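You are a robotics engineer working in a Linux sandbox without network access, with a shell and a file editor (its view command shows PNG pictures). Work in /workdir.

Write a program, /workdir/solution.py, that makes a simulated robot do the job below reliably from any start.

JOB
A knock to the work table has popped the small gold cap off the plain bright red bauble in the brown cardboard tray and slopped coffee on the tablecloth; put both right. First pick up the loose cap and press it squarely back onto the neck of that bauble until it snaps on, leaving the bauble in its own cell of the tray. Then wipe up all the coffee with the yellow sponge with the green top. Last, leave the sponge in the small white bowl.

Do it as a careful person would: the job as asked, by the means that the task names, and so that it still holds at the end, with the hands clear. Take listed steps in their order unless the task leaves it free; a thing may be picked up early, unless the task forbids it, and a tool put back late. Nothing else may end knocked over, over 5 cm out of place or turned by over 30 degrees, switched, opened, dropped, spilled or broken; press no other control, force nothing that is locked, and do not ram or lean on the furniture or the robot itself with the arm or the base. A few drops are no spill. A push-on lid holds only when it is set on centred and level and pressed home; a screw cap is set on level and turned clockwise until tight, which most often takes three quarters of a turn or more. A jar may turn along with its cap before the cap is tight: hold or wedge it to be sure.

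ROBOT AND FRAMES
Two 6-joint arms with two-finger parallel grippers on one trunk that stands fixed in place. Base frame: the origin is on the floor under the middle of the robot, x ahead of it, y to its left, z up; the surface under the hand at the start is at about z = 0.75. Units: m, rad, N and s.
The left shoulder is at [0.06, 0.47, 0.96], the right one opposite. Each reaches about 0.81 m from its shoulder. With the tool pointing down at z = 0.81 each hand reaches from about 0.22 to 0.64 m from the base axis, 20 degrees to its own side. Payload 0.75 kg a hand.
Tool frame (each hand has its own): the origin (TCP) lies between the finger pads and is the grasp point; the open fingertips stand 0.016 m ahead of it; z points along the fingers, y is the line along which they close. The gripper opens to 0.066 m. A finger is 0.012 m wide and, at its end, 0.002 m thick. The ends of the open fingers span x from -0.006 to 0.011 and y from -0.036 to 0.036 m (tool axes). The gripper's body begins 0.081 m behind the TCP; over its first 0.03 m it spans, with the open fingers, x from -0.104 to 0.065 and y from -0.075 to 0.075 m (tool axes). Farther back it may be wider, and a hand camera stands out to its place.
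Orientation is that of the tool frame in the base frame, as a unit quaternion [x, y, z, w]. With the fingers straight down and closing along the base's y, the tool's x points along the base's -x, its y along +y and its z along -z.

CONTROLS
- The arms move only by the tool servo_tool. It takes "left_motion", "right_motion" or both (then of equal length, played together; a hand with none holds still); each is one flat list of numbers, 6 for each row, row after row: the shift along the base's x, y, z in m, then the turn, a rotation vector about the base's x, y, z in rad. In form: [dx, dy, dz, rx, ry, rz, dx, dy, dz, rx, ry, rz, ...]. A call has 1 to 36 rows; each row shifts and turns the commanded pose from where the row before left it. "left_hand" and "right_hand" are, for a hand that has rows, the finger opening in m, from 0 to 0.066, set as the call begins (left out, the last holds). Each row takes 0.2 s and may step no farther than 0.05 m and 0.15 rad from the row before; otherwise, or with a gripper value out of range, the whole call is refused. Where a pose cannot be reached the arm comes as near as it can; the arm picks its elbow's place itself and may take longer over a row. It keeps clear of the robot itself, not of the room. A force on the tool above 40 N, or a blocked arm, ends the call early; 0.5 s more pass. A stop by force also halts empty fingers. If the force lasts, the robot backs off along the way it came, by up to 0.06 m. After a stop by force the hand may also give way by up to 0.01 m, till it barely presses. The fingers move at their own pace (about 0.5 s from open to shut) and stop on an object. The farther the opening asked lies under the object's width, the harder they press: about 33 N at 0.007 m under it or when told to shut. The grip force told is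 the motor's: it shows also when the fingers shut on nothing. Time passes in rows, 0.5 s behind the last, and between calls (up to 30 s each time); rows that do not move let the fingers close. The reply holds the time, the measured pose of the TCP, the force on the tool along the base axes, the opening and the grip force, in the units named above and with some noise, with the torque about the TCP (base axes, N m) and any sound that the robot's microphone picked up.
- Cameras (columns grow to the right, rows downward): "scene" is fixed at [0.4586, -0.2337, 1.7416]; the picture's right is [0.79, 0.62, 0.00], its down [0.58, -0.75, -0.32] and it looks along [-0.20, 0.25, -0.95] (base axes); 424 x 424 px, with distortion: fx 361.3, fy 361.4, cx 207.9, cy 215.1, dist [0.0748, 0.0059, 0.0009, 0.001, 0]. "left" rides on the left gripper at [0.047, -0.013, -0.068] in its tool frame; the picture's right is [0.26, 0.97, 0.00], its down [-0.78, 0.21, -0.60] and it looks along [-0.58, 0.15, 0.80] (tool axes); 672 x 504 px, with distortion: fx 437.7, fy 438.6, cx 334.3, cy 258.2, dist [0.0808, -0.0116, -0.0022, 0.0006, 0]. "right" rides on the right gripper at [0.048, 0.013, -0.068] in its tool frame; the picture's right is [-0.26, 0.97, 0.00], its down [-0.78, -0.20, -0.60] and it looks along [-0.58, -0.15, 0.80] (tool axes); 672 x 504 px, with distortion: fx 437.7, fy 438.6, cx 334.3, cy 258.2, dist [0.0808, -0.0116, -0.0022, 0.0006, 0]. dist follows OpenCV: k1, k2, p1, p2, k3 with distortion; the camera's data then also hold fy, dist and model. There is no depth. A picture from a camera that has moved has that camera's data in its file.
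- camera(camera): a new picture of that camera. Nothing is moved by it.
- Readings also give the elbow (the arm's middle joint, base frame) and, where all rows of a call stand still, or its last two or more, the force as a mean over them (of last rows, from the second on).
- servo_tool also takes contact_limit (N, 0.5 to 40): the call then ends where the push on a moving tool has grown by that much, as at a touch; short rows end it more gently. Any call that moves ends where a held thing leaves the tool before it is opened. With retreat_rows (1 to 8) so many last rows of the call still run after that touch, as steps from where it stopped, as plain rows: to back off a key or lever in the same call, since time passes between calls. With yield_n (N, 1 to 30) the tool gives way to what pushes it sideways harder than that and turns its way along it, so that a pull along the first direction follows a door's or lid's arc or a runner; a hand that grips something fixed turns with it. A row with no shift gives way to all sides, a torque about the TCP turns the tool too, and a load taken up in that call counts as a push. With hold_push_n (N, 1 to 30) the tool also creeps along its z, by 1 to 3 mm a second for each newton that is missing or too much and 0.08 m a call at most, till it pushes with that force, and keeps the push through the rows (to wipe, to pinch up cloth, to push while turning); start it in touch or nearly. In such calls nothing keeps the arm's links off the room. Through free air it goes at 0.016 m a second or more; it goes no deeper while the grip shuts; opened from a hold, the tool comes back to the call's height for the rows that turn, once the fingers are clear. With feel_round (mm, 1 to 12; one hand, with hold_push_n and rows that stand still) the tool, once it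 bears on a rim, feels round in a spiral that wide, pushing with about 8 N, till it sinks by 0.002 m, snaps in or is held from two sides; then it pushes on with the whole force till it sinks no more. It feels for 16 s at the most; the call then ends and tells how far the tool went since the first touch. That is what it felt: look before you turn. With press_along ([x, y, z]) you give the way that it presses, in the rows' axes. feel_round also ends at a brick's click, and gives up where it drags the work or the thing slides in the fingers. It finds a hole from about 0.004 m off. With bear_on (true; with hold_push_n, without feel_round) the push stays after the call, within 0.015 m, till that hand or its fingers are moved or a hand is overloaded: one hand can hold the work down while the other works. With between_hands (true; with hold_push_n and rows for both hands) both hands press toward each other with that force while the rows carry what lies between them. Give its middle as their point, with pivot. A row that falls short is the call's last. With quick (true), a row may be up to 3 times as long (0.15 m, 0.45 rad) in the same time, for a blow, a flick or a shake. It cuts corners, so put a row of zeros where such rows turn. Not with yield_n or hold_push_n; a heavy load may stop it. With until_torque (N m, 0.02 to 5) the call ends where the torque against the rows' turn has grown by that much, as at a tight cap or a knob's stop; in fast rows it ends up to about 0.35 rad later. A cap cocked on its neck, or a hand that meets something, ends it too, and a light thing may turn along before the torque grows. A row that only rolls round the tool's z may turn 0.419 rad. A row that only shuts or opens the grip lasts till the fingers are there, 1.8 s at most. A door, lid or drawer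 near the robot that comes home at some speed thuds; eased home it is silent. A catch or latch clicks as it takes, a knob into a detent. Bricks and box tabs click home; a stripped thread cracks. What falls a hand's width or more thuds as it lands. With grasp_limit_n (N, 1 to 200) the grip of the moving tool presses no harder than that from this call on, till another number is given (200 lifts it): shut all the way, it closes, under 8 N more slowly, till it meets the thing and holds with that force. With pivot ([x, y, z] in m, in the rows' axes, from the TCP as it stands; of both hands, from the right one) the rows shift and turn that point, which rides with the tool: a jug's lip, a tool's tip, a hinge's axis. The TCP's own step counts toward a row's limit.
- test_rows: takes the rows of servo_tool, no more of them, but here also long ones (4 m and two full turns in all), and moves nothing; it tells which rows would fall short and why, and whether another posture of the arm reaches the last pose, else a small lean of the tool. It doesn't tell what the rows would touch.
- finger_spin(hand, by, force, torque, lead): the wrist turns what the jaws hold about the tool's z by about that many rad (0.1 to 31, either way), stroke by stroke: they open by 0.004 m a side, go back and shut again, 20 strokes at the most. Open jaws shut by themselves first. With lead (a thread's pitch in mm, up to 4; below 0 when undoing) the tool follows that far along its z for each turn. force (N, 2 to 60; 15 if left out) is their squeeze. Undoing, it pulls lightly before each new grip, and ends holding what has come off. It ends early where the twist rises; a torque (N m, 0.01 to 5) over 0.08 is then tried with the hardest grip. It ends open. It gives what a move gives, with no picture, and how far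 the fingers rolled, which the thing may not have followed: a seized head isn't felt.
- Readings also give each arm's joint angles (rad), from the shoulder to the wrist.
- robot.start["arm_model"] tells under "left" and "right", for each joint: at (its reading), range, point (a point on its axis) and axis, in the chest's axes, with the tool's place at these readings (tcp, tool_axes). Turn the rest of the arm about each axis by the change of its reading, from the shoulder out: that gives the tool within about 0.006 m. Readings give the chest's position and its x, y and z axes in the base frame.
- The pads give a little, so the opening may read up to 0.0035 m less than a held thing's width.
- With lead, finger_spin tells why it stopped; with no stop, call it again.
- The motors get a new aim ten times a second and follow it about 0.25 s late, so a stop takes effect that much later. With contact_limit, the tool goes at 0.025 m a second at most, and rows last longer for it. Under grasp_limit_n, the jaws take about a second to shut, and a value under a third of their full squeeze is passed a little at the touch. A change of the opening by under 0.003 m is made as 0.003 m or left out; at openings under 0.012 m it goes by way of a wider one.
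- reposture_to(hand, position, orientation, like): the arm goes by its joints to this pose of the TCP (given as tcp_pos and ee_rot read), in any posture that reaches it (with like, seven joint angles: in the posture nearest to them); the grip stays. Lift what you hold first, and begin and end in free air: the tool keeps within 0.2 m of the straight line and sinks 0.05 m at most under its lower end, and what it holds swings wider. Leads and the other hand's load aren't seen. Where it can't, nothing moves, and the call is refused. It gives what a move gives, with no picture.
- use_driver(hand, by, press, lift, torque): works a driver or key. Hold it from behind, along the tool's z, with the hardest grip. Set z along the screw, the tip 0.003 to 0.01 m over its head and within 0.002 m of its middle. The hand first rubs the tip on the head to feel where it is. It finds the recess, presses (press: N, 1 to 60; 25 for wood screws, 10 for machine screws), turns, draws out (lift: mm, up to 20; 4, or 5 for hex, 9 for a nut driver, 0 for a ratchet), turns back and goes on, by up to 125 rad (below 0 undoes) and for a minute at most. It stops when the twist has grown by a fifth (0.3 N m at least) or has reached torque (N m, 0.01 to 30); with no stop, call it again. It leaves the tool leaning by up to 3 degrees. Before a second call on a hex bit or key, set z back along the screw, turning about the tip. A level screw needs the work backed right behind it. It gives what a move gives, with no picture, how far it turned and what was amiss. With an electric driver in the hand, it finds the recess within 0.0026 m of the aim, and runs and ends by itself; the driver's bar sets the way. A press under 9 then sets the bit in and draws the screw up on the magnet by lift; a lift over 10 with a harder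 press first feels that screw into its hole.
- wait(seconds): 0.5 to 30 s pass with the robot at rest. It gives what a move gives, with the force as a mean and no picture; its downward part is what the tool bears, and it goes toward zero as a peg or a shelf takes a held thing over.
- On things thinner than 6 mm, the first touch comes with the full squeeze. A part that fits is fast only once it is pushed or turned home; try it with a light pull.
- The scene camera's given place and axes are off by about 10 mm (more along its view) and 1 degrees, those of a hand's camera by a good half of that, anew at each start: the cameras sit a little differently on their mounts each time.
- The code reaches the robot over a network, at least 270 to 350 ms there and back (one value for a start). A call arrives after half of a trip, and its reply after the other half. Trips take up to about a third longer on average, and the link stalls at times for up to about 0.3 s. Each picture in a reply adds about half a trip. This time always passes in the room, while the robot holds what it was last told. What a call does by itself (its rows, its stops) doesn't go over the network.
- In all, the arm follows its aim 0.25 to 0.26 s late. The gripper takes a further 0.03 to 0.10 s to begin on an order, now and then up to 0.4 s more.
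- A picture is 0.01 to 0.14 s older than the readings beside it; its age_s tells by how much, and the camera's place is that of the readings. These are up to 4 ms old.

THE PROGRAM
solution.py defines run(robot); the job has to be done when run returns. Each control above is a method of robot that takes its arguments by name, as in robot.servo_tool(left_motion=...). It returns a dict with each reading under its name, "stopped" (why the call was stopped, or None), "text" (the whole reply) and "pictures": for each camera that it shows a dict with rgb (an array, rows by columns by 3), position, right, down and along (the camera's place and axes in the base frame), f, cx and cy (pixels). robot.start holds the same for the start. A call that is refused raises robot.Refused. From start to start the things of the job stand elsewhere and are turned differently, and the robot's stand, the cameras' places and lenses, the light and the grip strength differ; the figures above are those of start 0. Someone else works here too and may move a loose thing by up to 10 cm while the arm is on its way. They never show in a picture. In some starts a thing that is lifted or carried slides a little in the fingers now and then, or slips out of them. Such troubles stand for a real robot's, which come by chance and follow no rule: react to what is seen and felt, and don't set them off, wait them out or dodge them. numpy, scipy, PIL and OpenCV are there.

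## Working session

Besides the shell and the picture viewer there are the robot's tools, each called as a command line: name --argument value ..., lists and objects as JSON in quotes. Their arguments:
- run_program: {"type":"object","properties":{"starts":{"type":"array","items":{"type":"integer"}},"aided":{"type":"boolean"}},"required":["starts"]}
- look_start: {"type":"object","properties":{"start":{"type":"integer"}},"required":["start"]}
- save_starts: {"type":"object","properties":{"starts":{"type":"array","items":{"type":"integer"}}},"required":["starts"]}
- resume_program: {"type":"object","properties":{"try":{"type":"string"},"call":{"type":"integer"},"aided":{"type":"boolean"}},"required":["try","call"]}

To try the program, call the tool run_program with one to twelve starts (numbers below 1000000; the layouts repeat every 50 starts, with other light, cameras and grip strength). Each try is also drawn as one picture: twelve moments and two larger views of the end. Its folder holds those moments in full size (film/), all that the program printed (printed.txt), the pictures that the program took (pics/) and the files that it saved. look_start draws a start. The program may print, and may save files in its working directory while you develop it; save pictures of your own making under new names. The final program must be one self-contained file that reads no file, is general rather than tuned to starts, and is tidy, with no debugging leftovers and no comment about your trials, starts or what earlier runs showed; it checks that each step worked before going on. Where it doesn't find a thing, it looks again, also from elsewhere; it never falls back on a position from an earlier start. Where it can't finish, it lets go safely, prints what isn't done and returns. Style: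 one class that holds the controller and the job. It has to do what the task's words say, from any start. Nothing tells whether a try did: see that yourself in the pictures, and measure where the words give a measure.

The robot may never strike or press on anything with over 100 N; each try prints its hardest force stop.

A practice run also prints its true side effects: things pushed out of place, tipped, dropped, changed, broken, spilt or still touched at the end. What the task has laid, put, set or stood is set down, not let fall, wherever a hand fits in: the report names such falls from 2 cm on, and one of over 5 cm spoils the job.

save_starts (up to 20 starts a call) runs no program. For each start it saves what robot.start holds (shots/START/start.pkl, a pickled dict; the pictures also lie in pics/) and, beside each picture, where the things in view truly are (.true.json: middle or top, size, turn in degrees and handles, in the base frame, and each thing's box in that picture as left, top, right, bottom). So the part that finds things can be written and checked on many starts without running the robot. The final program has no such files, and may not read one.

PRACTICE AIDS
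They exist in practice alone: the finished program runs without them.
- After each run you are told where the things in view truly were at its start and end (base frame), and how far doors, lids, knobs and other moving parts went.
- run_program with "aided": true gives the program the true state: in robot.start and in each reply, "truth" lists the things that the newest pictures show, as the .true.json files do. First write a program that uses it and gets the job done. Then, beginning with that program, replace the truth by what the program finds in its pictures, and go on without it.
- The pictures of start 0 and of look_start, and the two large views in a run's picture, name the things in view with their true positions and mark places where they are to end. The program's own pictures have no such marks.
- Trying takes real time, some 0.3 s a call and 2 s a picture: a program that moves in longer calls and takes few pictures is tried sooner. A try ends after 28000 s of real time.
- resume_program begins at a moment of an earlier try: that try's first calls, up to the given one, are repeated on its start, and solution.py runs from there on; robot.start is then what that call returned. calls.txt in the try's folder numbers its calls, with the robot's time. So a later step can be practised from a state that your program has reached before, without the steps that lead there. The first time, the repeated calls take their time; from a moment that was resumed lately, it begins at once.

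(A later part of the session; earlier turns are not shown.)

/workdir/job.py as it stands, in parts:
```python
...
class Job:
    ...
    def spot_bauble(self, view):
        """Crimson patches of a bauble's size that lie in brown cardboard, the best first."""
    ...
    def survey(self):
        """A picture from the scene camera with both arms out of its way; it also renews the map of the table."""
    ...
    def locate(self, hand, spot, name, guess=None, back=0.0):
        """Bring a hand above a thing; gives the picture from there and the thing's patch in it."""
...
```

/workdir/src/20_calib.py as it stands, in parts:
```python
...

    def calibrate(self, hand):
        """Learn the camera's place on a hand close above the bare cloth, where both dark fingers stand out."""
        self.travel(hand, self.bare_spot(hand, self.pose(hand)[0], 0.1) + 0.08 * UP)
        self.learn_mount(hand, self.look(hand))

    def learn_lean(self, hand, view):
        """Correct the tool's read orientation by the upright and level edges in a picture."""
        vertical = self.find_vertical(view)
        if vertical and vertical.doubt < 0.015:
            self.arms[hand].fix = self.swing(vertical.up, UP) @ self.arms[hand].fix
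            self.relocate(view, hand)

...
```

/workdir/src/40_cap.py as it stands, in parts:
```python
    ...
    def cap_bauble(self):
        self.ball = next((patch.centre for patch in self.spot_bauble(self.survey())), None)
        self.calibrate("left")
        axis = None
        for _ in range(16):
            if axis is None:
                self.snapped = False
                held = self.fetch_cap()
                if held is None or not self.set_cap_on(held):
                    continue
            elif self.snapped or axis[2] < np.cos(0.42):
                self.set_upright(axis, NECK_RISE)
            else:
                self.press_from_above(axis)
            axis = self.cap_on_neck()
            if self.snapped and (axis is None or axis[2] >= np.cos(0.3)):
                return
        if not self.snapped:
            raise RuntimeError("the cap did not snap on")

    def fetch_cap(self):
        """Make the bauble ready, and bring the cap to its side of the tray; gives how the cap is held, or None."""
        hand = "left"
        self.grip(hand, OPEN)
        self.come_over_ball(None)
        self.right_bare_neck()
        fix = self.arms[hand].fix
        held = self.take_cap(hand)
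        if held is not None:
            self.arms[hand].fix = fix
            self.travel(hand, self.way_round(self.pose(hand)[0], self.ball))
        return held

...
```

View /workdir/tmp/a.png

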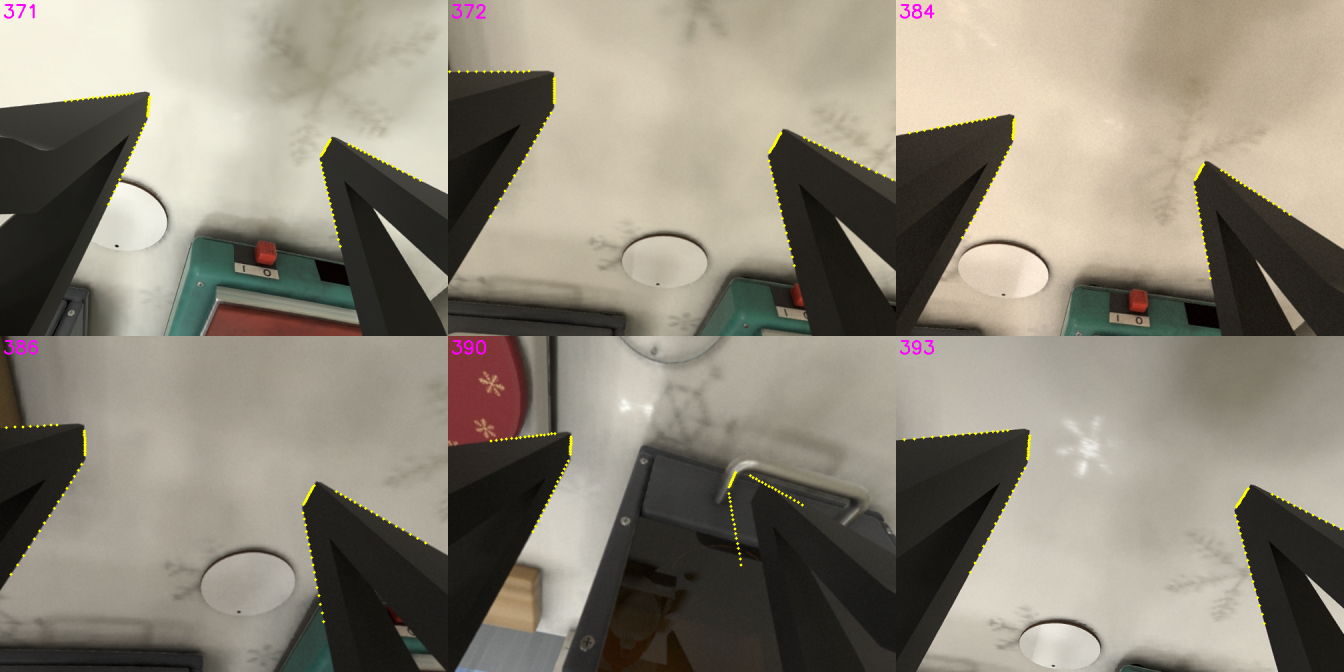

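```bash
cd /workdir && sed -n 1,8p runs/098_start390/log.txt | cut -c1-120; n=$(grep -n "TOUCH True" runs/098_start386/log.txt | head -1 | cut -d: -f1); sed -n "$((n-3)),\$p" runs/098_start386/log.txt | sed "s/('sponge', [^)]*), //" | cut -c1-175
python3 - <<'E'
p='src/20_calib.py'; s=open(p).read()
a=s.index('    def calibrate(self, hand):'); b=s.index('    def learn_lean(')
open(p,'w').write(s[:a]+s[b:])
p='src/40_cap.py'; s=open(p).read()
s=s.replace('''        self.ball = next((patch.centre for patch in self.spot_bauble(self.survey())), None)
        self.calibrate("left")
''','''        self.look_round("left")
''')
s=s.replace('''    def fetch_cap(self):''','''    def look_round(self, hand):
        """Find bauble and cap; the camera's place is learnt at the cap, for the fingers hardly show above the tray."""
        self.ball = self.locate(hand, self.spot_bauble, "red bauble")[1].centre
        self.arms[hand].mount_views.clear()
        self.cap = self.locate(hand, self.spot_cap, "cap")[1].centre

    def fetch_cap(self):''')
open(p,'w').write(s)
E
diff -r src_v6 src | grep '^[<>]'
```

```text
t4    . l [ 247.7  499.2 1034.1] F [-2.   0.8 -0.7] w 66.0 g 0 q [ -9 -32 121   1  91  -9]  
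t9    . r [ 248.2 -500.2 1034.5] F [-2.6 -0.5 -3.5] w 66.0 g 0 q [-10 -31 121   1  91 -10]  
t9   look 0 scene 
t9 spot_bowl ({centre=[ 380.6 -208.3  799. ] way=[1000.    0.    0.] length=0.009 width=0.0075 score=0.8202})
t9 spot_bauble ({centre=[327. 304. 784.] way=[1000.    0.    0.] length=0.056 width=0.05 score=0.9256})
t16    . l [532.9 307.9 865.8] F [-10.8   1.8  29.1] w 66.0 g 0 q [19 30 81  0 63 20]  
t16   look 1 left [('plain ba', [0.324, 0.328, 0.786], 0, -90.0), ('sponge', [0.329, -0.324, 0.766], None, None)]
t19    . l [533.  307.8 865.8] F [-10.2   1.1  30.2] w 66.0 g 0 q [19 30 81  0 63 20]  
t96    . l [321.9 272.4 828.7] F [-1.5  0.8 -2.3] w 14.5 g 33 q [ 35   9 124   3  46  33]  
t98    . l [321.9 272.2 828.8] F [ 0.7  1.1 -0.8] w 14.5 g 33 q [ 35   9 124   3  46  33]  
t100    . l [318.5 273.9 818.3] F [-1.  -0.4  5.4] w 14.5 g 33 q [ 35  11 124   3  46  33]  
t100 TOUCH True off [-1.6  0.7 -5.1] aim [-1.3 -0.  35. ] held [-0.6  0.   1.8] F [-1.  -0.4  5.4]
t100 > press (left [   0.    0. 6000.])
t101    . l [317.6 273.8 816.3] F [-1.7  1.  11.5] w 14.5 g 33 q [ 36  11 124   3  46  33]  
t101 press True
t101 > press (left [0. 0. 0.])
t102    . l [317.3 273.4 816.3] F [ 2.4 -0.8 -0.1] w 14.5 g 33 q [ 36  11 124   3  46  33]  
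t102 press True
t104    . l [317.1 273.2 816.3] F [ 2.5 -2.7 -0.7] w 30.6 g 0 q [ 36  11 124   3  46  33] heard: snap 
t104 !! heard: snap
t104 set_cap_on True
t106    . l [322.8 272.5 867.4] F [ 4.7 -3.1  1.3] w 30.6 g 0 q [ 35   4 121   3  53  33]  
t112    . l [320.  272.9 875.5] F [-0.6 -0.1 -1.3] w 30.6 g 0 q [ 36   3 120   4  56 -57]  
t112   look 13 left [('plain ba', [0.33, 0.277, 0.786], 17, -92.0), ('bauble c', [0.319, 0.278, 0.822], 17, -74.0)]
t112 find_vertical {up=[ -4.6  19.2 999.8] doubt=0.005468}
t114    . l [328.4 269.5 859.4] F [ 6.  -3.  -0.8] w 30.6 g 0 q [ 35   5 122   5  50 -58]  
t114   look 14 left [('plain ba', [0.33, 0.277, 0.786], 17, -92.0), ('bauble c', [0.319, 0.278, 0.822], 17, -74.0)]
t119    . l [304.2 275.5 862.3] F [ 0.  -2.2 -2.6] w 30.6 g 0 q [ 44  -6 137 -12  34 -37]  
t119   look 15 left [('plain ba', [0.33, 0.277, 0.786], 17, -92.0), ('bauble c', [0.319, 0.278, 0.822], 17, -74.0)]
t119 cap_on_neck [-310.8   11.8  950.4]
t119 > set_upright ([-310.8   11.8  950.4] 0.035)
t122    . l [306.  276.9 839.9] F [ 1.3 -1.4 -0.4] w 25.5 g 0 q [ 45  -3 139 -18  28 -31]  
t124    . l [312.3 276.8 820.8] F [ 2.2 -2.2 -0.3] w 25.5 g 0 q [ 44   2 139 -21  24 -28]  
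t126    . l [311.6 278.1 817.7] F [ 1.2  0.3 -4.3] w 25.5 g 0 q [ 44   2 139 -22  24 -28]  
t128    . l [313.8 276.1 821.8] F [-0.9  0.  -2.4] w 25.5 g 0 q [ 44   2 139 -21  24 -29]  
t130    . l [313.2 277.5 820. ] F [ 1.1  0.8 -2.4] w 25.5 g 0 q [ 44   2 139 -22  24 -28]  
t133    . l [313.1 277.5 820.1] F [ 2.7 -2.  -0.7] w 14.3 g 13 q [ 44   2 139 -22  24 -28]  
t136    . l [325.  282.4 821.6] F [-2.2 -1.9  6.4] w 11.0 g 15 q [ 35   9 125   3  44 -59]  
t136 > press (left [0. 0. 0.])
t138    . l [325.7 283.7 821.5] F [-5.5  1.9  5.6] w 11.0 g 15 q [ 35   9 125   2  44 -58]  
t138 press True
t140    . l [326.1 283.8 821.7] F [-5.5  2.2  4.9] w 11.4 g 4 q [ 35   9 125   2  44 -58]  
t142    . l [326.3 284.  821.7] F [-4.4  2.3  3.8] w 14.5 g 0 q [ 35   9 125   2  44 -58]  
t144    . l [326.3 284.5 821.5] F [0.  0.9 3.3] w 26.4 g 0 q [ 35   9 125   2  44 -58]  
t146    . l [325.4 282.2 861.7] F [-5.7  3.6 -5.2] w 26.4 g 0 q [ 34   4 122   3  52 -59]  
t148    . l [326.  276.9 877.9] F [-6.3  4.8 -3.1] w 26.4 g 0 q [ 34   2 121   4  54 -58]  
t148   look 16 left [('plain ba', [0.33, 0.282, 0.786], 16, -82.0), ('bauble c', [0.32, 0.285, 0.822], 16, -62.0)]
t148 find_vertical {up=[   3.3    2.6 1000. ] doubt=0.005898}
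t151    . l [325.4 276.4 856.1] F [-5.1  2.9 -2.7] w 26.4 g 0 q [ 34   5 123   5  50 -58]  
t151   look 17 left [('plain ba', [0.33, 0.282, 0.786], 16, -82.0), ('bauble c', [0.32, 0.285, 0.822], 16, -62.0)]
t155    . l [304.3 282.7 854.4] F [-1.6 -0.4 -3.3] w 26.4 g 0 q [ 40  -7 140  -4  28 -47]  
t155   look 18 left [('plain ba', [0.33, 0.282, 0.786], 16, -82.0), ('bauble c', [0.32, 0.285, 0.822], 16, -62.0)]
t155 cap_on_neck [-252.9   90.9  963.2]
<             if share > 0.3:
>             if share > 0.3 and np.linalg.norm(self.turn_of(axes @ arm.given_mount[0].T)) < 0.035:
>         self.look_round("left")
<             elif axis[2] < np.cos(0.3):
>             elif self.snapped or axis[2] < np.cos(0.42):
>     def look_round(self, hand):
>         """Find bauble and cap; the camera's place is learnt at the cap, for the fingers hardly show above the tray."""
>         self.ball = self.locate(hand, self.spot_bauble, "red bauble")[1].centre
>         self.arms[hand].mount_views.clear()
>         self.cap = self.locate(hand, self.spot_cap, "cap")[1].centre
> 
<         """Take a leaning bauble by its cap or its neck, that far from its middle, and turn it about the middle."""
>         """Take a leaning bauble by its cap or its neck, that far from its middle, and turn it about the middle.
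> 
>         The hand then eases off in stages, for a sudden release can flick a loose cap away.
>         """
<         self.grip(hand, 0.026)
>             self.press(hand, NOWHERE)
>             self.grip(hand, self.grip(hand, 0, 3) + 0.003)
>         self.grip(hand, 0.026, 15)
```

```bash
cd /workdir; ls; ls src; cat build.sh; diff -r src_v6 src
```

```text
an1.py
an2.py
an3.py
an4.py
an5.py
an6.py
base.py
build.sh
callof.py
crop.py
dev.py
devall.py
devbase.py
devcap.py
devlean.py
devlean_a.py
devlean_b.py
devlean_c.py
devprobe.py
devq.py
devres.py
devres2.py
devrun.py
devsp.py
devtip.py
devtip2.py
devtouch.py
devx.py
devx_cap.py
devx_drop.py
final_v1.py
final_v2.py
final_v3.py
final_v4.py
final_v5.py
final_v6.py
fing1.py
fing2.py
geo.py
job.py
kin.py
lg.sh
main.py
mont.py
offl.py
over.py
pics
probe.py
runs
seq.py
sheet.py
sheet2.py
shots
solution.py
src
src_v2
src_v4
src_v5
src_v5a
src_v6
start0
t1.py
t10.py
t11.py
t12.py
t13.py
t14.py
t15.py
t16.py
t17.py
t18.py
t19.py
t2.py
t20.py
t21.py
t22.py
t23.py
t24.py
t25.py
t26.py
t27.py
t28.py
t29.py
t3.py
t30.py
t31.py
t4.py
t5.py
t6.py
t7.py
t8.py
t9.py
t_bias.py
t_cling.py
t_cof.py
t_cof2.py
t_delta.py
t_dnew.py
t_dnew2.py
t_dset.py
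t_dview.py
t_end.py
t_end2.py
t_f371.py
t_f371b.py
t_filled.py
t_fp.py
t_hem.py
t_hv.py
t_lean.py
t_loop.py
t_mnt.py
t_mnt2.py
t_near.py
t_neck.py
t_neck2.py
t_pose.py
t_pose2.py
t_put.py
t_reach.py
t_route.py
t_route2.py
t_sc.py
t_slide.py
t_slide2.py
t_str.py
t_tipv.py
t_top.py
t_touch.py
t_touch2.py
t_touch3.py
t_vis.py
t_w.py
tab.py
tmp
vw.py
00_head.py
05_init.py
10_geom.py
15_arm.py
20_calib.py
25_plan.py
30_close.py
32_held.py
34_sponge_fit.py
38_seek.py
40_cap.py
50_sponge.py
#!/bin/bash
cd /workdir; cat src/*.py > job.py; if [ -n "$1" ]; then cat job.py $1 > solution.py; fi
diff -r src_v6/20_calib.py src/20_calib.py
61c61
<             if share > 0.3:
---
>             if share > 0.3 and np.linalg.norm(self.turn_of(axes @ arm.given_mount[0].T)) < 0.035:
diff -r src_v6/40_cap.py src/40_cap.py
3a4
>         self.look_round("left")
11c12
<             elif axis[2] < np.cos(0.3):
---
>             elif self.snapped or axis[2] < np.cos(0.42):
20a22,27
>     def look_round(self, hand):
>         """Find bauble and cap; the camera's place is learnt at the cap, for the fingers hardly show above the tray."""
>         self.ball = self.locate(hand, self.spot_bauble, "red bauble")[1].centre
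>         self.arms[hand].mount_views.clear()
>         self.cap = self.locate(hand, self.spot_cap, "cap")[1].centre
> 
265c272,275
<         """Take a leaning bauble by its cap or its neck, that far from its middle, and turn it about the middle."""
---
>         """Take a leaning bauble by its cap or its neck, that far from its middle, and turn it about the middle.
> 
>         The hand then eases off in stages, for a sudden release can flick a loose cap away.
>         """
274c284,286
<         self.grip(hand, 0.026)
---
>             self.press(hand, NOWHERE)
>             self.grip(hand, self.grip(hand, 0, 3) + 0.003)
>         self.grip(hand, 0.026, 15)
```

```bash
cd /workdir; cat src/00_head.py src/05_init.py src/25_plan.py
```

```text
"""Cap the red bauble, wipe up the coffee and leave the sponge in the bowl."""
from itertools import chain, cycle, product
from types import SimpleNamespace

import cv2
import numpy as np
from scipy.ndimage import binary_closing, binary_fill_holes, gaussian_filter, map_coordinates
from scipy.optimize import least_squares
from scipy.spatial import cKDTree
from scipy.spatial.transform import Rotation

UP = np.array([0.0, 0.0, 1.0])
AHEAD = np.array([1.0, 0.0, 0.0])
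NOWHERE = np.zeros(3)
DOWNWARD = np.diag([-1.0, 1.0, -1.0])
CROSSWISE = np.array([[0.0, 1.0, 0.0], [1.0, 0.0, 0.0], [0.0, 0.0, -1.0]])
JOINTS = [0, 1, 3, 4, 5, 6]
TABLE_Z = 0.75

# The fingers in the tool frame; y counts outward from a pad's face.
TIP = np.array([0.0036, 0.0, 0.016])
FINGER_EDGES = (
    ((0.0095, 0.0042, 0.0110), (0.0142, 0.0142, -0.0120)),
    ((0.0072, -0.0001, 0.0160), (0.0000, -0.0001, 0.0160)),
    ((-0.0020, 0.0001, 0.0140), (-0.0129, 0.0031, -0.0160)),
)
PLAY = np.array([0.003, 0.015, 0.009, 0.003, 0.005, 0.003])
STIFFNESS = np.array([120.0, 200.0, 260.0, 40.0, 37.0, 40.0])
OPEN = 0.066
REACH = 0.59
LEAST_REACH = {"left": 0.31, "right": 0.22}
WRIST = 0.2
STRETCH = 0.6
TRAVEL_Z = 0.88
OUTLOOKS = ((0.28, 0.45), (0.28, 0.3), (0.4, 0.3), (0.4, 0.15), (0.28, 0.15), (0.28, 0.0), (0.4, 0.0))

CAP_RADIUS = 0.008
CAP_HEIGHT = 0.0085
CAP_TILTS = (0.0, 0.9, 2.06)
PETAL_RADIUS = 0.009
PETAL_DROP = 0.003
BALL_RADIUS = 0.030
BALL_Z = 0.784
NECK_RISE = 0.035
CROWN_RISE = 0.033
NECK_RADIUS = 0.0066
BORE_RADIUS = 0.00615
AIMS = 0.0001 * np.array([(-11, 2, 0), (-11, 3, 0), (-7, 2, 0), (-11, 2, 0), (-15, 3, 0), (-11, 6, 0), (-11, -1, 0),
                          (1, 2, 0), (-22, 2, 0), (-4, 11, 0), (-17, -7, 0), (-4, -7, 0), (-17, 11, 0)])
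SPONGE = (0.093, 0.0632, 0.032)
SPONGE_CORNER = 0.008
SPONGE_HOLD = 0.008
SQUEEZE = 0.030
OVERHANG = 0.024
BOWL_RADIUS = 0.050
BOWL_HEIGHT = 0.049
BOWL_LEEWAY = 0.066


class Job:
    """The controller of both arms and the steps of the job."""

    def __init__(self, robot):
        self.robot = robot
        self.now = dict(robot.start)
        self.arms = {hand: self.make_arm(hand) for hand in ("left", "right")}
        self.ball = None
        self.cap = None
        self.aims = cycle(AIMS)
        self.table = None
        self.bowl = None
        self.is_top = self.is_green
        self.sponge_handled = False
        self.snapped = False

    def run(self):
        steps = {"the cap is not on the bauble": self.cap_bauble,
                 "the coffee is not all wiped up": self.wipe_up,
                 "the sponge is not in the bowl": self.stow_sponge,
                 "the hands are not clear": self.clear_hands}
        undone = []
        for failure, step in steps.items():
            try:
                step()
            except (RuntimeError, ValueError, cv2.error, self.robot.Refused) as trouble:
                undone.append(f"{failure} ({trouble})")
        print("Not done: " + "; ".join(undone) if undone else "Done: cap on, coffee wiped up, sponge in the bowl.")

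    def clear_hands(self):
        """Set down on bare cloth whatever is still held, and stand aside."""
        for hand, arm in self.arms.items():
            if arm.laden:
                self.lose_aim(hand)
                self.set_down(hand, self.pose(hand)[0])
            self.stand_aside(hand)

    def make_arm(self, hand):
        start = self.robot.start
        model, chest = start["arm_model"][hand], np.array(start["chest position"])
        position, axes = self.reading(hand)
        view = self.as_view(start["pictures"][hand])
        mount = (axes.T @ view.axes, (view.eye - position) @ axes)
        return SimpleNamespace(
            zero=np.array(model["at"])[JOINTS], points=np.array(model["point"])[JOINTS] + chest,
            hinges=self.unit(np.array(model["axis"])[JOINTS]), tcp=np.array(model["tcp"]) + chest,
            tool=Rotation.from_matrix(np.array(model["tool_axes"]).T).as_matrix(),
            aim=(position, axes), lag=np.c_[np.zeros(6), PLAY],
            doubt=np.tile(np.diag([0.008, 0.002]) ** 2, (6, 1, 1)),
            given_mount=mount, mount=mount, mount_views=[], fix=np.eye(3), laden=False)

    # -------------------------------------------------- finders, from above

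    def plan(self, view, height, step=0.002, middle=(0.42, 0.0), reach=(0.30, 0.62)):
        """A picture redrawn on a level plane, in the base's x and y."""
        xs, ys = (np.arange(centre - half, centre + half, step) for centre, half in zip(middle, reach))
        points = np.stack(np.broadcast_arrays(xs[:, None], ys[None], height), -1)
        spots = self.pixels(view, points)
        seen = self.in_picture(view, spots, 2) & ((points - view.eye) @ view.axes[:, 2] > 0.02)
        if hasattr(view, "tcp"):
            seen &= self.sample(self.finger_mask(view) * 1.0, spots) == 0
        blur = max(0.3, 0.4 * step * view.lens[0, 0] / abs(view.eye[2] - height))
        red, green, blue = (self.sample(channel, spots) for channel in self.colours(view, blur))
        high, low = np.max([red, green, blue], 0), np.min([red, green, blue], 0)
        pale = seen & (high > 0.4) & (low > 0.8 * high)
        _, labels, stats, _ = cv2.connectedComponentsWithStats(np.uint8(pale), connectivity=4)
        cloth = pale & (stats[labels, 4] * step ** 2 > 0.004)
        return SimpleNamespace(points=points, step=step, seen=seen, red=red, green=green, blue=blue, high=high,
                               cloth=cloth)

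    @staticmethod
    def widened(plan, mask, margin):
        return cv2.distanceTransform(np.uint8(~mask), cv2.DIST_L2, 5) * plan.step <= margin

    def patches(self, plan, mask, least, gap=0.0):
        """The connected parts of a mask with their holes filled, measured in metres."""
        kernel = cv2.getStructuringElement(cv2.MORPH_ELLIPSE, (1 + 2 * round(gap / plan.step / 2),) * 2)
        joined = cv2.morphologyEx(np.uint8(mask & plan.seen), cv2.MORPH_CLOSE, kernel)
        count, labels, stats, _ = cv2.connectedComponentsWithStats(np.uint8(binary_fill_holes(joined)))
        found = []
        for label in np.flatnonzero(stats[1:, 4] * plan.step ** 2 >= least) + 1:
            inside = labels == label
            points = plan.points[inside]
            corners = cv2.boxPoints(cv2.minAreaRect(np.float32(points[:, :2]))).astype(float)
            short, long = sorted(np.diff(corners[:3], axis=0), key=np.linalg.norm)
            found.append(SimpleNamespace(
                inside=inside, points=points, area=len(points) * plan.step ** 2,
                centre=np.r_[corners.mean(0), points[0, 2]], way=self.unit(np.r_[long, 0]),
                length=np.linalg.norm(long) + plan.step, width=np.linalg.norm(short) + plan.step))
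        return found

    def around(self, plan, patch, near, far):
        return self.widened(plan, patch.inside, far) & ~self.widened(plan, patch.inside, near) & plan.seen

    @staticmethod
    def share(mask, region):
        return np.sum(mask & region) / max(region.sum(), 1)

    def spot_bauble(self, view):
        """Crimson patches of a bauble's size that lie in brown cardboard, the best first."""
        plan = self.plan(view, BALL_Z)
        red, green, blue = plan.red, plan.green, plan.blue
        crimson = (red > 0.12) & (green < 0.5 * red) & (green - blue < 0.1 * red)
        brown = (red < 0.75) & (green > 0.55 * red) & (blue < 0.85 * red)
        found = []
        for patch in self.patches(plan, crimson, 0.0009, 0.008):
            if 0.04 < patch.length < 0.072 and patch.width > 0.6 * patch.length:
                patch.score = self.share(brown, self.around(plan, patch, 0.004, 0.012))
                found.append(patch)
        return sorted((patch for patch in found if patch.score > 0.3), key=lambda patch: -patch.score * patch.area)

    def spot_cap(self, view):
        """Small gold patches that lie on the bare cloth, the nearest to the bauble first."""
        plan = self.plan(view, TABLE_Z + 0.005, 0.0015)
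        yellow = (plan.red + plan.green) / 2 - plan.blue
        gold = (yellow > 0.2 * plan.red + 0.03) & (plan.green > 0.62 * plan.red)
        found = []
        for patch in self.patches(plan, gold, 0.00007, 0.003):
            if 0.010 < patch.length < 0.029 and all(self.share(plan.cloth, self.around(plan, patch, *band)) > 0.5
                                                    for band in ((0.005, 0.012), (0.022, 0.034))):
                patch.score = np.percentile((yellow - (plan.red - plan.green))[patch.inside], 75)
                found.append(patch)
        return sorted((patch for patch in found if patch.score > 0.1),
                      key=lambda patch: np.linalg.norm(patch.centre - self.ball))

    def is_hemmed_in(self, view, place):
        """Whether anything but bare cloth lies where the fingers would come down around a small thing."""
        plan = self.plan(view, TABLE_Z, 0.002, place[:2], (0.08, 0.08))
        distance = np.linalg.norm(plan.points - place, axis=-1)
        return self.share(plan.cloth, plan.seen & (distance > 0.02) & (distance < 0.032)) < 0.9

    @staticmethod
    def is_green(red, green, blue):
        return (green > 0.05) & (green > 1.3 * red) & (green > 1.12 * blue)

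    @staticmethod
    def is_yellow(red, green, blue):
        return (green > 0.2) & (green > 0.75 * red) & (green < 1.05 * red) & (blue < 0.6 * green)

    def is_sponge(self, *colours):
        return self.is_green(*colours) | self.is_yellow(*colours)

    def spot_sponge(self, view):
        """Patches like the sponge's top, on the cloth or on the bowl, the best first; yellow if it has rolled over."""
        plans = [self.plan(view, floor + SPONGE[2]) for floor in (TABLE_Z, TABLE_Z + BOWL_HEIGHT)]
        found = []
        for colour in (self.is_green, self.is_yellow)[:1 + self.sponge_handled]:
            patches = [patch for plan in plans
                       for patch in self.patches(plan, colour(plan.red, plan.green, plan.blue), 0.003, 0.004)]
            for patch in patches:
                patch.colour, patch.score = colour, -np.hypot(patch.length - SPONGE[0], patch.width - SPONGE[1])
            found += sorted((patch for patch in patches if patch.score > -0.02), key=lambda patch: -patch.score)
        return found

    def spot_coffee(self, view):
        """Brown patches that lie on the bare cloth, the most coffee-like first."""
        plan = self.plan(view, TABLE_Z)
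        red, green, blue = plan.red, plan.green, plan.blue
        brown = (red > 0.2) & (blue < 0.72 * red) & (green > 0.5 * red) & (green < 0.88 * red)
        found = []
        for patch in self.patches(plan, brown, 0.0008, 0.004):
            solid = patch.length < min(0.16, 2.5 * patch.width) and self.share(brown, patch.inside) > 0.55
            if solid and self.share(plan.cloth, self.around(plan, patch, 0.005, 0.015)) > 0.6:
                patch.score = np.percentile((1 - blue / np.maximum(red, 0.01))[patch.inside], 75)
                found.append(patch)
        return sorted((patch for patch in found if patch.score > 0.45), key=lambda patch: -patch.score)

    def spot_stains(self, view, spill):
        """What is left of a spill: places near it that are browner than the cloth around."""
        plan = self.plan(view, TABLE_Z, 0.002, spill.mean(0)[:2], (0.12, 0.12))
        distance = cKDTree(spill).query(plan.points)[0]
        tint = gaussian_filter(1 - plan.blue / np.maximum(plan.red, 0.05), 0.8)
        tint -= np.median(tint[plan.cloth]) if plan.cloth.any() else 0
        found = self.patches(plan, (tint > 0.035) & (plan.high > 0.25) & (distance < 0.014), 0.00002)
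        for patch in found:
            patch.score = tint[patch.inside].max()
        return found

    def spot_bowl(self, view):
        """Empty white discs of the bowl's size that brighten toward their rim all the way round, the best first."""
        plan = self.plan(view, TABLE_Z + BOWL_HEIGHT, 0.0015)
        white = plan.seen & (plan.high > 0.3) & (np.minimum(plan.green, plan.blue) > 0.8 * plan.high)
        shade = np.float32(np.where(white, plan.green, np.nan))

        def shifted(image, spoke):
            return cv2.warpAffine(image, np.c_[np.eye(2), -spoke[1::-1] / plan.step], image.shape[::-1],
                                  borderValue=np.nan)

        spokes = self.ring(NOWHERE, UP, BOWL_RADIUS, 40)
        score, shown = np.zeros((2, *shade.shape))
        for spoke in spokes:
            rim, wall, floor = (shifted(shade, share * spoke) for share in (0.976, 0.88, 0.6))
            score += np.where(np.isnan(rim + wall + floor), 0, np.clip((rim - wall) / 0.05, -1, 1))
            shown += shifted(np.float32(plan.seen), spoke) > 0.5
        score /= np.maximum(shown, 0.8 * len(spokes))
        found = []
        for patch in self.patches(plan, score > 0.45, 0.0):
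            weight = (score[patch.inside] - 0.45) ** 2
            patch.centre, patch.score = weight @ patch.points / weight.sum(), score[patch.inside].max()
            inner = plan.seen & (np.linalg.norm(plan.points - patch.centre, axis=-1) < 0.9 * BOWL_RADIUS)
            within_reach = np.linalg.norm(self.outreach("right", patch.centre)) < REACH + 0.1
            if patch.score > 0.6 and within_reach and self.share(white, inner) > 0.95:
                found.append(patch)
        return sorted(found, key=lambda patch: -patch.score)
```

```bash
cd /workdir; cat src/40_cap.py
```

```text
    # -------------------------------------------------------------- the cap

    def cap_bauble(self):
        self.look_round("left")
        axis = None
        for _ in range(16):
            if axis is None:
                self.snapped = False
                held = self.fetch_cap()
                if held is None or not self.set_cap_on(held):
                    continue
            elif self.snapped or axis[2] < np.cos(0.42):
                self.set_upright(axis, NECK_RISE)
            else:
                self.press_from_above(axis)
            axis = self.cap_on_neck()
            if self.snapped and (axis is None or axis[2] >= np.cos(0.3)):
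                return
        if not self.snapped:
            raise RuntimeError("the cap did not snap on")

    def look_round(self, hand):
        """Find bauble and cap; the camera's place is learnt at the cap, for the fingers hardly show above the tray."""
        self.ball = self.locate(hand, self.spot_bauble, "red bauble")[1].centre
        self.arms[hand].mount_views.clear()
        self.cap = self.locate(hand, self.spot_cap, "cap")[1].centre

    def fetch_cap(self):
        """Make the bauble ready, and bring the cap to its side of the tray; gives how the cap is held, or None."""
        hand = "left"
        self.grip(hand, OPEN)
        self.come_over_ball(None)
        self.right_bare_neck()
        fix = self.arms[hand].fix
        held = self.take_cap(hand)
        if held is not None:
            self.arms[hand].fix = fix
            self.travel(hand, self.way_round(self.pose(hand)[0], self.ball))
        return held

    def take_cap(self, hand):
        """Pick the cap off the cloth; gives the middle of its foot in the tool frame, from the fingertips."""
        self.grip(hand, OPEN)
        self.arms[hand].mount_views.clear()
        view, patch = self.locate(hand, self.spot_cap, "cap", self.cap)
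        self.cap = None
        foot = self.cap_on_cloth(view, patch.centre * [1, 1, 0] + TABLE_Z * UP, 0.03)
        if foot is None:
            return None
        hemmed_in = self.is_hemmed_in(view, foot)
        self.move(hand, foot + 0.04 * UP, DOWNWARD, **{hand + "_hand": 0.04})
        view = self.look(hand)
        self.learn_mount(hand, view)
        foot = self.cap_on_cloth(view, foot, 0.015)
        if foot is None:
            return None
        lie = self.find_lie(view, foot + 0.008 * UP)
        if lie and lie.tilt:
            if hemmed_in:
                raise RuntimeError("the cap has tipped over where the fingers have no room")
            self.cap = self.right_cap(hand, lie)
            return None
        foot = self.feel_cloth(hand, foot, DOWNWARD)
        foot = self.cap_on_cloth(self.look(hand), foot, 0.008)
        if foot is None:
            return None
        self.settle(hand, foot + 0.002 * UP, DOWNWARD, 0.001, 6)
        self.grip(hand, 0, 200)
        if not self.has_cap(hand):
            self.grip(hand, 0.04)
            return None
        self.arms[hand].laden = True
        tip, axes = self.pose(hand)
        return axes.T @ (foot + 0.001 * UP - tip) * [1, 0, 1]

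    def feel_cloth(self, hand, place, axes):
        """Touch the cloth with the fingers astride a place, and lift them; gives the place at the height felt."""
        self.settle(hand, place + 0.025 * UP, axes, 0.003, 4)
        self.move(hand, place + 0.008 * UP, axes)
        self.touch(hand, NOWHERE, place[2])
        place = np.r_[place[:2], self.pose(hand)[0][2]]
        self.dip(hand, NOWHERE, place[2] + 0.006)
        self.move(hand, place + 0.010 * UP, axes)
        return place

    def right_cap(self, hand, lie):
        """Pinch a tipped cap lightly, so that it can swivel, and roll it onto its foot; gives its new place."""
        way, hinge = lie.way, np.cross(UP, lie.way)
        axes = self.facing(way * np.sign(way @ self.outreach(hand, lie.centre)))
        place = self.feel_cloth(hand, np.r_[lie.centre[:2], TABLE_Z], axes)
        lie = self.find_lie(self.look(hand), place + 0.008 * UP) or lie
        pivot = np.r_[lie.centre[:2], place[2] + 0.009] - 0.001 * way

        def rocked(lean, drag, sink):
            leaning = self.turn(lean * hinge) @ axes
            return pivot - drag * way - sink * UP + 0.003 * leaning[:, 2], leaning

        self.settle(hand, *rocked(0.25, 0, 0), 0.001, 4)
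        self.grip(hand, 0, 12)
        for stage in ((0.25, 0.005, 0.003), (0.25, 0.008, 0.003), (0, 0.012, 0.003), (-0.25, 0.016, 0.003),
                      (-0.25, 0.016, 0.006)):
            self.move(hand, *rocked(*stage), 0.004, learn=False)
        self.press(hand, NOWHERE)
        self.let_go(hand, 0.04)
        self.move(hand, self.pose(hand)[0] + 0.04 * UP, axes)
        return place - 0.016 * way

    def cap_on_cloth(self, view, foot, leeway):
        sight = self.find_cap(view, foot + 0.004 * UP, leeway)
        return None if sight is None else view.eye + sight * (foot[2] + 0.004 - view.eye[2]) / sight[2] - 0.004 * UP

    def has_cap(self, hand):
        return 0.012 < self.opening(hand) < 0.0175

    def see_ball(self, held=None):
        """Look at the bauble from where the hand is and note its middle; None if it doesn't show."""
        view = self.look("left")
        view.hidden = self.finger_mask(view) | (held is not None and self.cap_mask(view, held))
        ball = self.find_ball(view, self.ball, 0, view.hidden) or self.find_ball(view, self.ball, 0.015, view.hidden)
        if ball is None:
            return None
        self.ball = ball.centre
        return view

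    def come_over_ball(self, held):
        view, patch = self.locate("left", self.spot_bauble, "red bauble", self.ball)
        self.ball = patch.centre
        self.move("left", self.ball + 0.09 * UP, DOWNWARD)
        view = self.look("left")
        hidden = self.finger_mask(view) | (held is not None and self.cap_mask(view, held))
        self.learn_lean("left", view)
        ball = self.find_ball(view, self.ball, 0.02, hidden)
        if ball:
            self.ball = ball.centre

    def set_cap_on(self, held):
        """Try the cap on the neck with light touches till it sinks, press it, and let go.

        If the cap has moved in the fingers or the neck leans, the cap goes back on the cloth; that gives False.
        """
        hand, axis, axes, lost, first, deep = "left", UP, DOWNWARD, False, None, 0.0025
        for _ in range(12):
            if lost and self.has_cap(hand):
                self.come_over_ball(held)
            lost = True
            if not self.has_cap(hand):
                break
            self.move(hand, self.ball + NECK_RISE * axis + [0.006, 0, 0.040] - axes @ held, axes)
            view = self.see_ball(held)
            neck = view and self.find_neck(view, self.ball, view.hidden)
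            if not neck:
                continue
            first = first or view
            if not self.sits_as_before(view, first) or (view is not first and neck.axis[2] < np.cos(0.07)):
                break
            axis, axes = neck.axis, self.swing(UP, UP + neck.axis) @ DOWNWARD
            self.move(hand, self.ball + NECK_RISE * axis + [0.001, -0.0007, 0.005] - axes @ held, axes)
            view = self.see_ball(held)
            seen = view and self.find_held(view, held, AHEAD)
            if seen is None:
                continue
            held, mouth, lost = seen, self.ball + NECK_RISE * axis + next(self.aims), False
            self.line_up(held, mouth, axes)
            depth = self.touch_neck(held, mouth, deep)
            if depth > deep and self.has_cap(hand):
                for force in (6, 10, 13):
                    if self.snapped or self.sunk(held, mouth) > deep + 0.003 or not self.press(hand, force * UP):
                        break
                self.press(hand, NOWHERE)
                self.let_go(hand, 0.03)
                return True
            deep = min(deep, max(depth + 0.0023, 0.001))
            self.dip(hand, held, mouth[2] + 0.005)
            if depth < -0.0016:
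                break
        if not self.has_cap(hand):
            self.let_go(hand, 0.03)
            return True
        self.cap = self.set_down(hand, self.ball - 0.1 * AHEAD)
        return False

    def right_bare_neck(self):
        """The cap hardly takes on a leaning neck, so the empty fingers set it upright."""
        for height in (0.075, 0.07, 0.085, 0.075):
            self.travel("left", self.ball + height * UP + 0.006 * AHEAD)
            view = self.see_ball()
            neck = view and self.find_neck(view, self.ball, view.hidden)
            if neck and neck.axis[2] > np.cos(0.05):
                return
            if neck:
                self.set_upright(neck.axis, NECK_RISE - 0.0025)

    def touch_neck(self, held, mouth, deep):
        """Lower the cap with a few newtons, and once more where it is nearly deep; gives how far it sank."""
        if not self.has_cap("left"):
            return -np.inf
        self.touch("left", held, mouth[2])
        if -0.0012 < self.sunk(held, mouth) - deep < 0.0002:
            self.touch("left", held, mouth[2] - 0.002)
        return self.sunk(held, mouth)

    def sunk(self, held, mouth):
        return mouth[2] - self.point("left", held)[0][2]

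    def line_up(self, held, mouth, axes):
        """Nudge the base joint and the wrist till a dip of the shoulder would land the cap on the mouth."""
        for _ in range(8):
            angles = self.joints("left")
            foot, jacobian = self.point("left", held)
            slant = jacobian[:, 1] / jacobian[2, 1]
            landing = (jacobian - np.outer(slant, jacobian[2]))[:2, [0, 4]]
            change = np.zeros(6)
            change[[0, 4]] = np.linalg.solve(landing, (mouth - foot + slant * (foot - mouth)[2])[:2])
            size = np.abs(change) * np.linalg.norm(jacobian, axis=0)
            if size.max() > 0.003 or not 0.0015 < (foot - mouth)[2] < 0.008:
                self.move("left", mouth + 0.004 * slant - axes @ held, axes)
            elif size.max() > 0.0003:
                change[size <= 0.0003] = 0
                self.steer("left", [angles + change / 2, angles + change])
            else:
                break

    def along(self, axis):
        """The left tool's axes, tipped so that the fingers point down a leaning axis, as far as there is room."""
        lean, axes = self.turn_of(self.swing(UP, axis)), self.pose("left")[1]
        return self.turn(self.unit(lean) * min(np.linalg.norm(lean), 0.38)) @ self.swing(-axes[:, 2], UP) @ axes

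    def cap_on_neck(self):
        """The way from the bauble's middle to the cap on it; None if the neck is bare.

        The hand turns crosswise, so that its fingers face the flat sides of the cap's loop.
        """
        axis, axes = None, CROSSWISE
        self.travel("left", self.ball + 0.08 * UP, self.along(UP))
        self.move("left", self.ball + 0.09 * UP, axes)
        self.learn_lean("left", self.look("left"))
        for height in (0.07, 0.075, 0.09):
            self.travel("left", self.ball - height * axes[:, 2], axes)
            view = self.see_ball()
            crown = view and self.find_crown(view, self.ball, view.hidden)
            if crown:
                axis, before, axes = crown.axis, axes, self.along(crown.axis)
                if axes[:, 2] @ before[:, 2] > np.cos(0.12):
                    break
        return axis

    def press_from_above(self, axis):
        """Straddle the cap's loop, so that the fingertips bear on its shoulders, and push it home."""
        hand, axes = "left", self.along(axis)
        top = self.ball + (NECK_RISE - 0.0035 + CAP_HEIGHT) * axis
        for _ in range(4):
            self.move(hand, top + 0.015 * axis, axes, left_hand=0.024)
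            self.line_up(NOWHERE, top - 0.0005 * axes[:, 0], axes)
            for _ in range(3):
                if self.sunk(NOWHERE, top) < -0.002:
                    self.dip(hand, NOWHERE, top[2] + 0.0012, learn=True)
            if self.grip(hand, 0.008) < 0.012:
                self.dip(hand, NOWHERE, top[2] - 0.002, rest=False)
                through_foot = self.unit(top - self.ball + BALL_RADIUS * UP)
                for force in (8, 13, 17, 21, 25):
                    strayed = np.linalg.norm(self.pose(hand)[0] - top) > 0.005
                    if self.snapped or strayed or not self.press(hand, force * through_foot):
                        break
                self.press(hand, NOWHERE)
                self.dip(hand, NOWHERE, self.pose(hand)[0][2] + 0.002)
                self.grip(hand, 0.024)
                return
            top += max(0.0007 - self.sunk(NOWHERE, top), 0) * axis
            self.grip(hand, 0.024)

    def set_upright(self, axis, rise):
        """Take a leaning bauble by its cap or its neck, that far from its middle, and turn it about the middle.

        The hand then eases off in stages, for a sudden release can flick a loose cap away.
        """
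        hand, axes = "left", self.along(axis)
        hold = self.ball + rise * axis
        self.move(hand, hold - 0.02 * axes[:, 2], axes, left_hand=0.026)
        self.settle(hand, hold, axes, 0.0015)
        if self.grip(hand, 0, 15) > 0.008:
            tip, axes = self.pose(hand)
            turns = self.turn(np.outer(np.linspace(0.1, 1, 10), self.turn_of(self.swing(axis, UP))))
            self.follow(hand, [(self.ball + turn @ (tip - self.ball) - 0.001 * UP, turn @ axes) for turn in turns])
            self.press(hand, NOWHERE)
            self.grip(hand, self.grip(hand, 0, 3) + 0.003)
        self.grip(hand, 0.026, 15)
```

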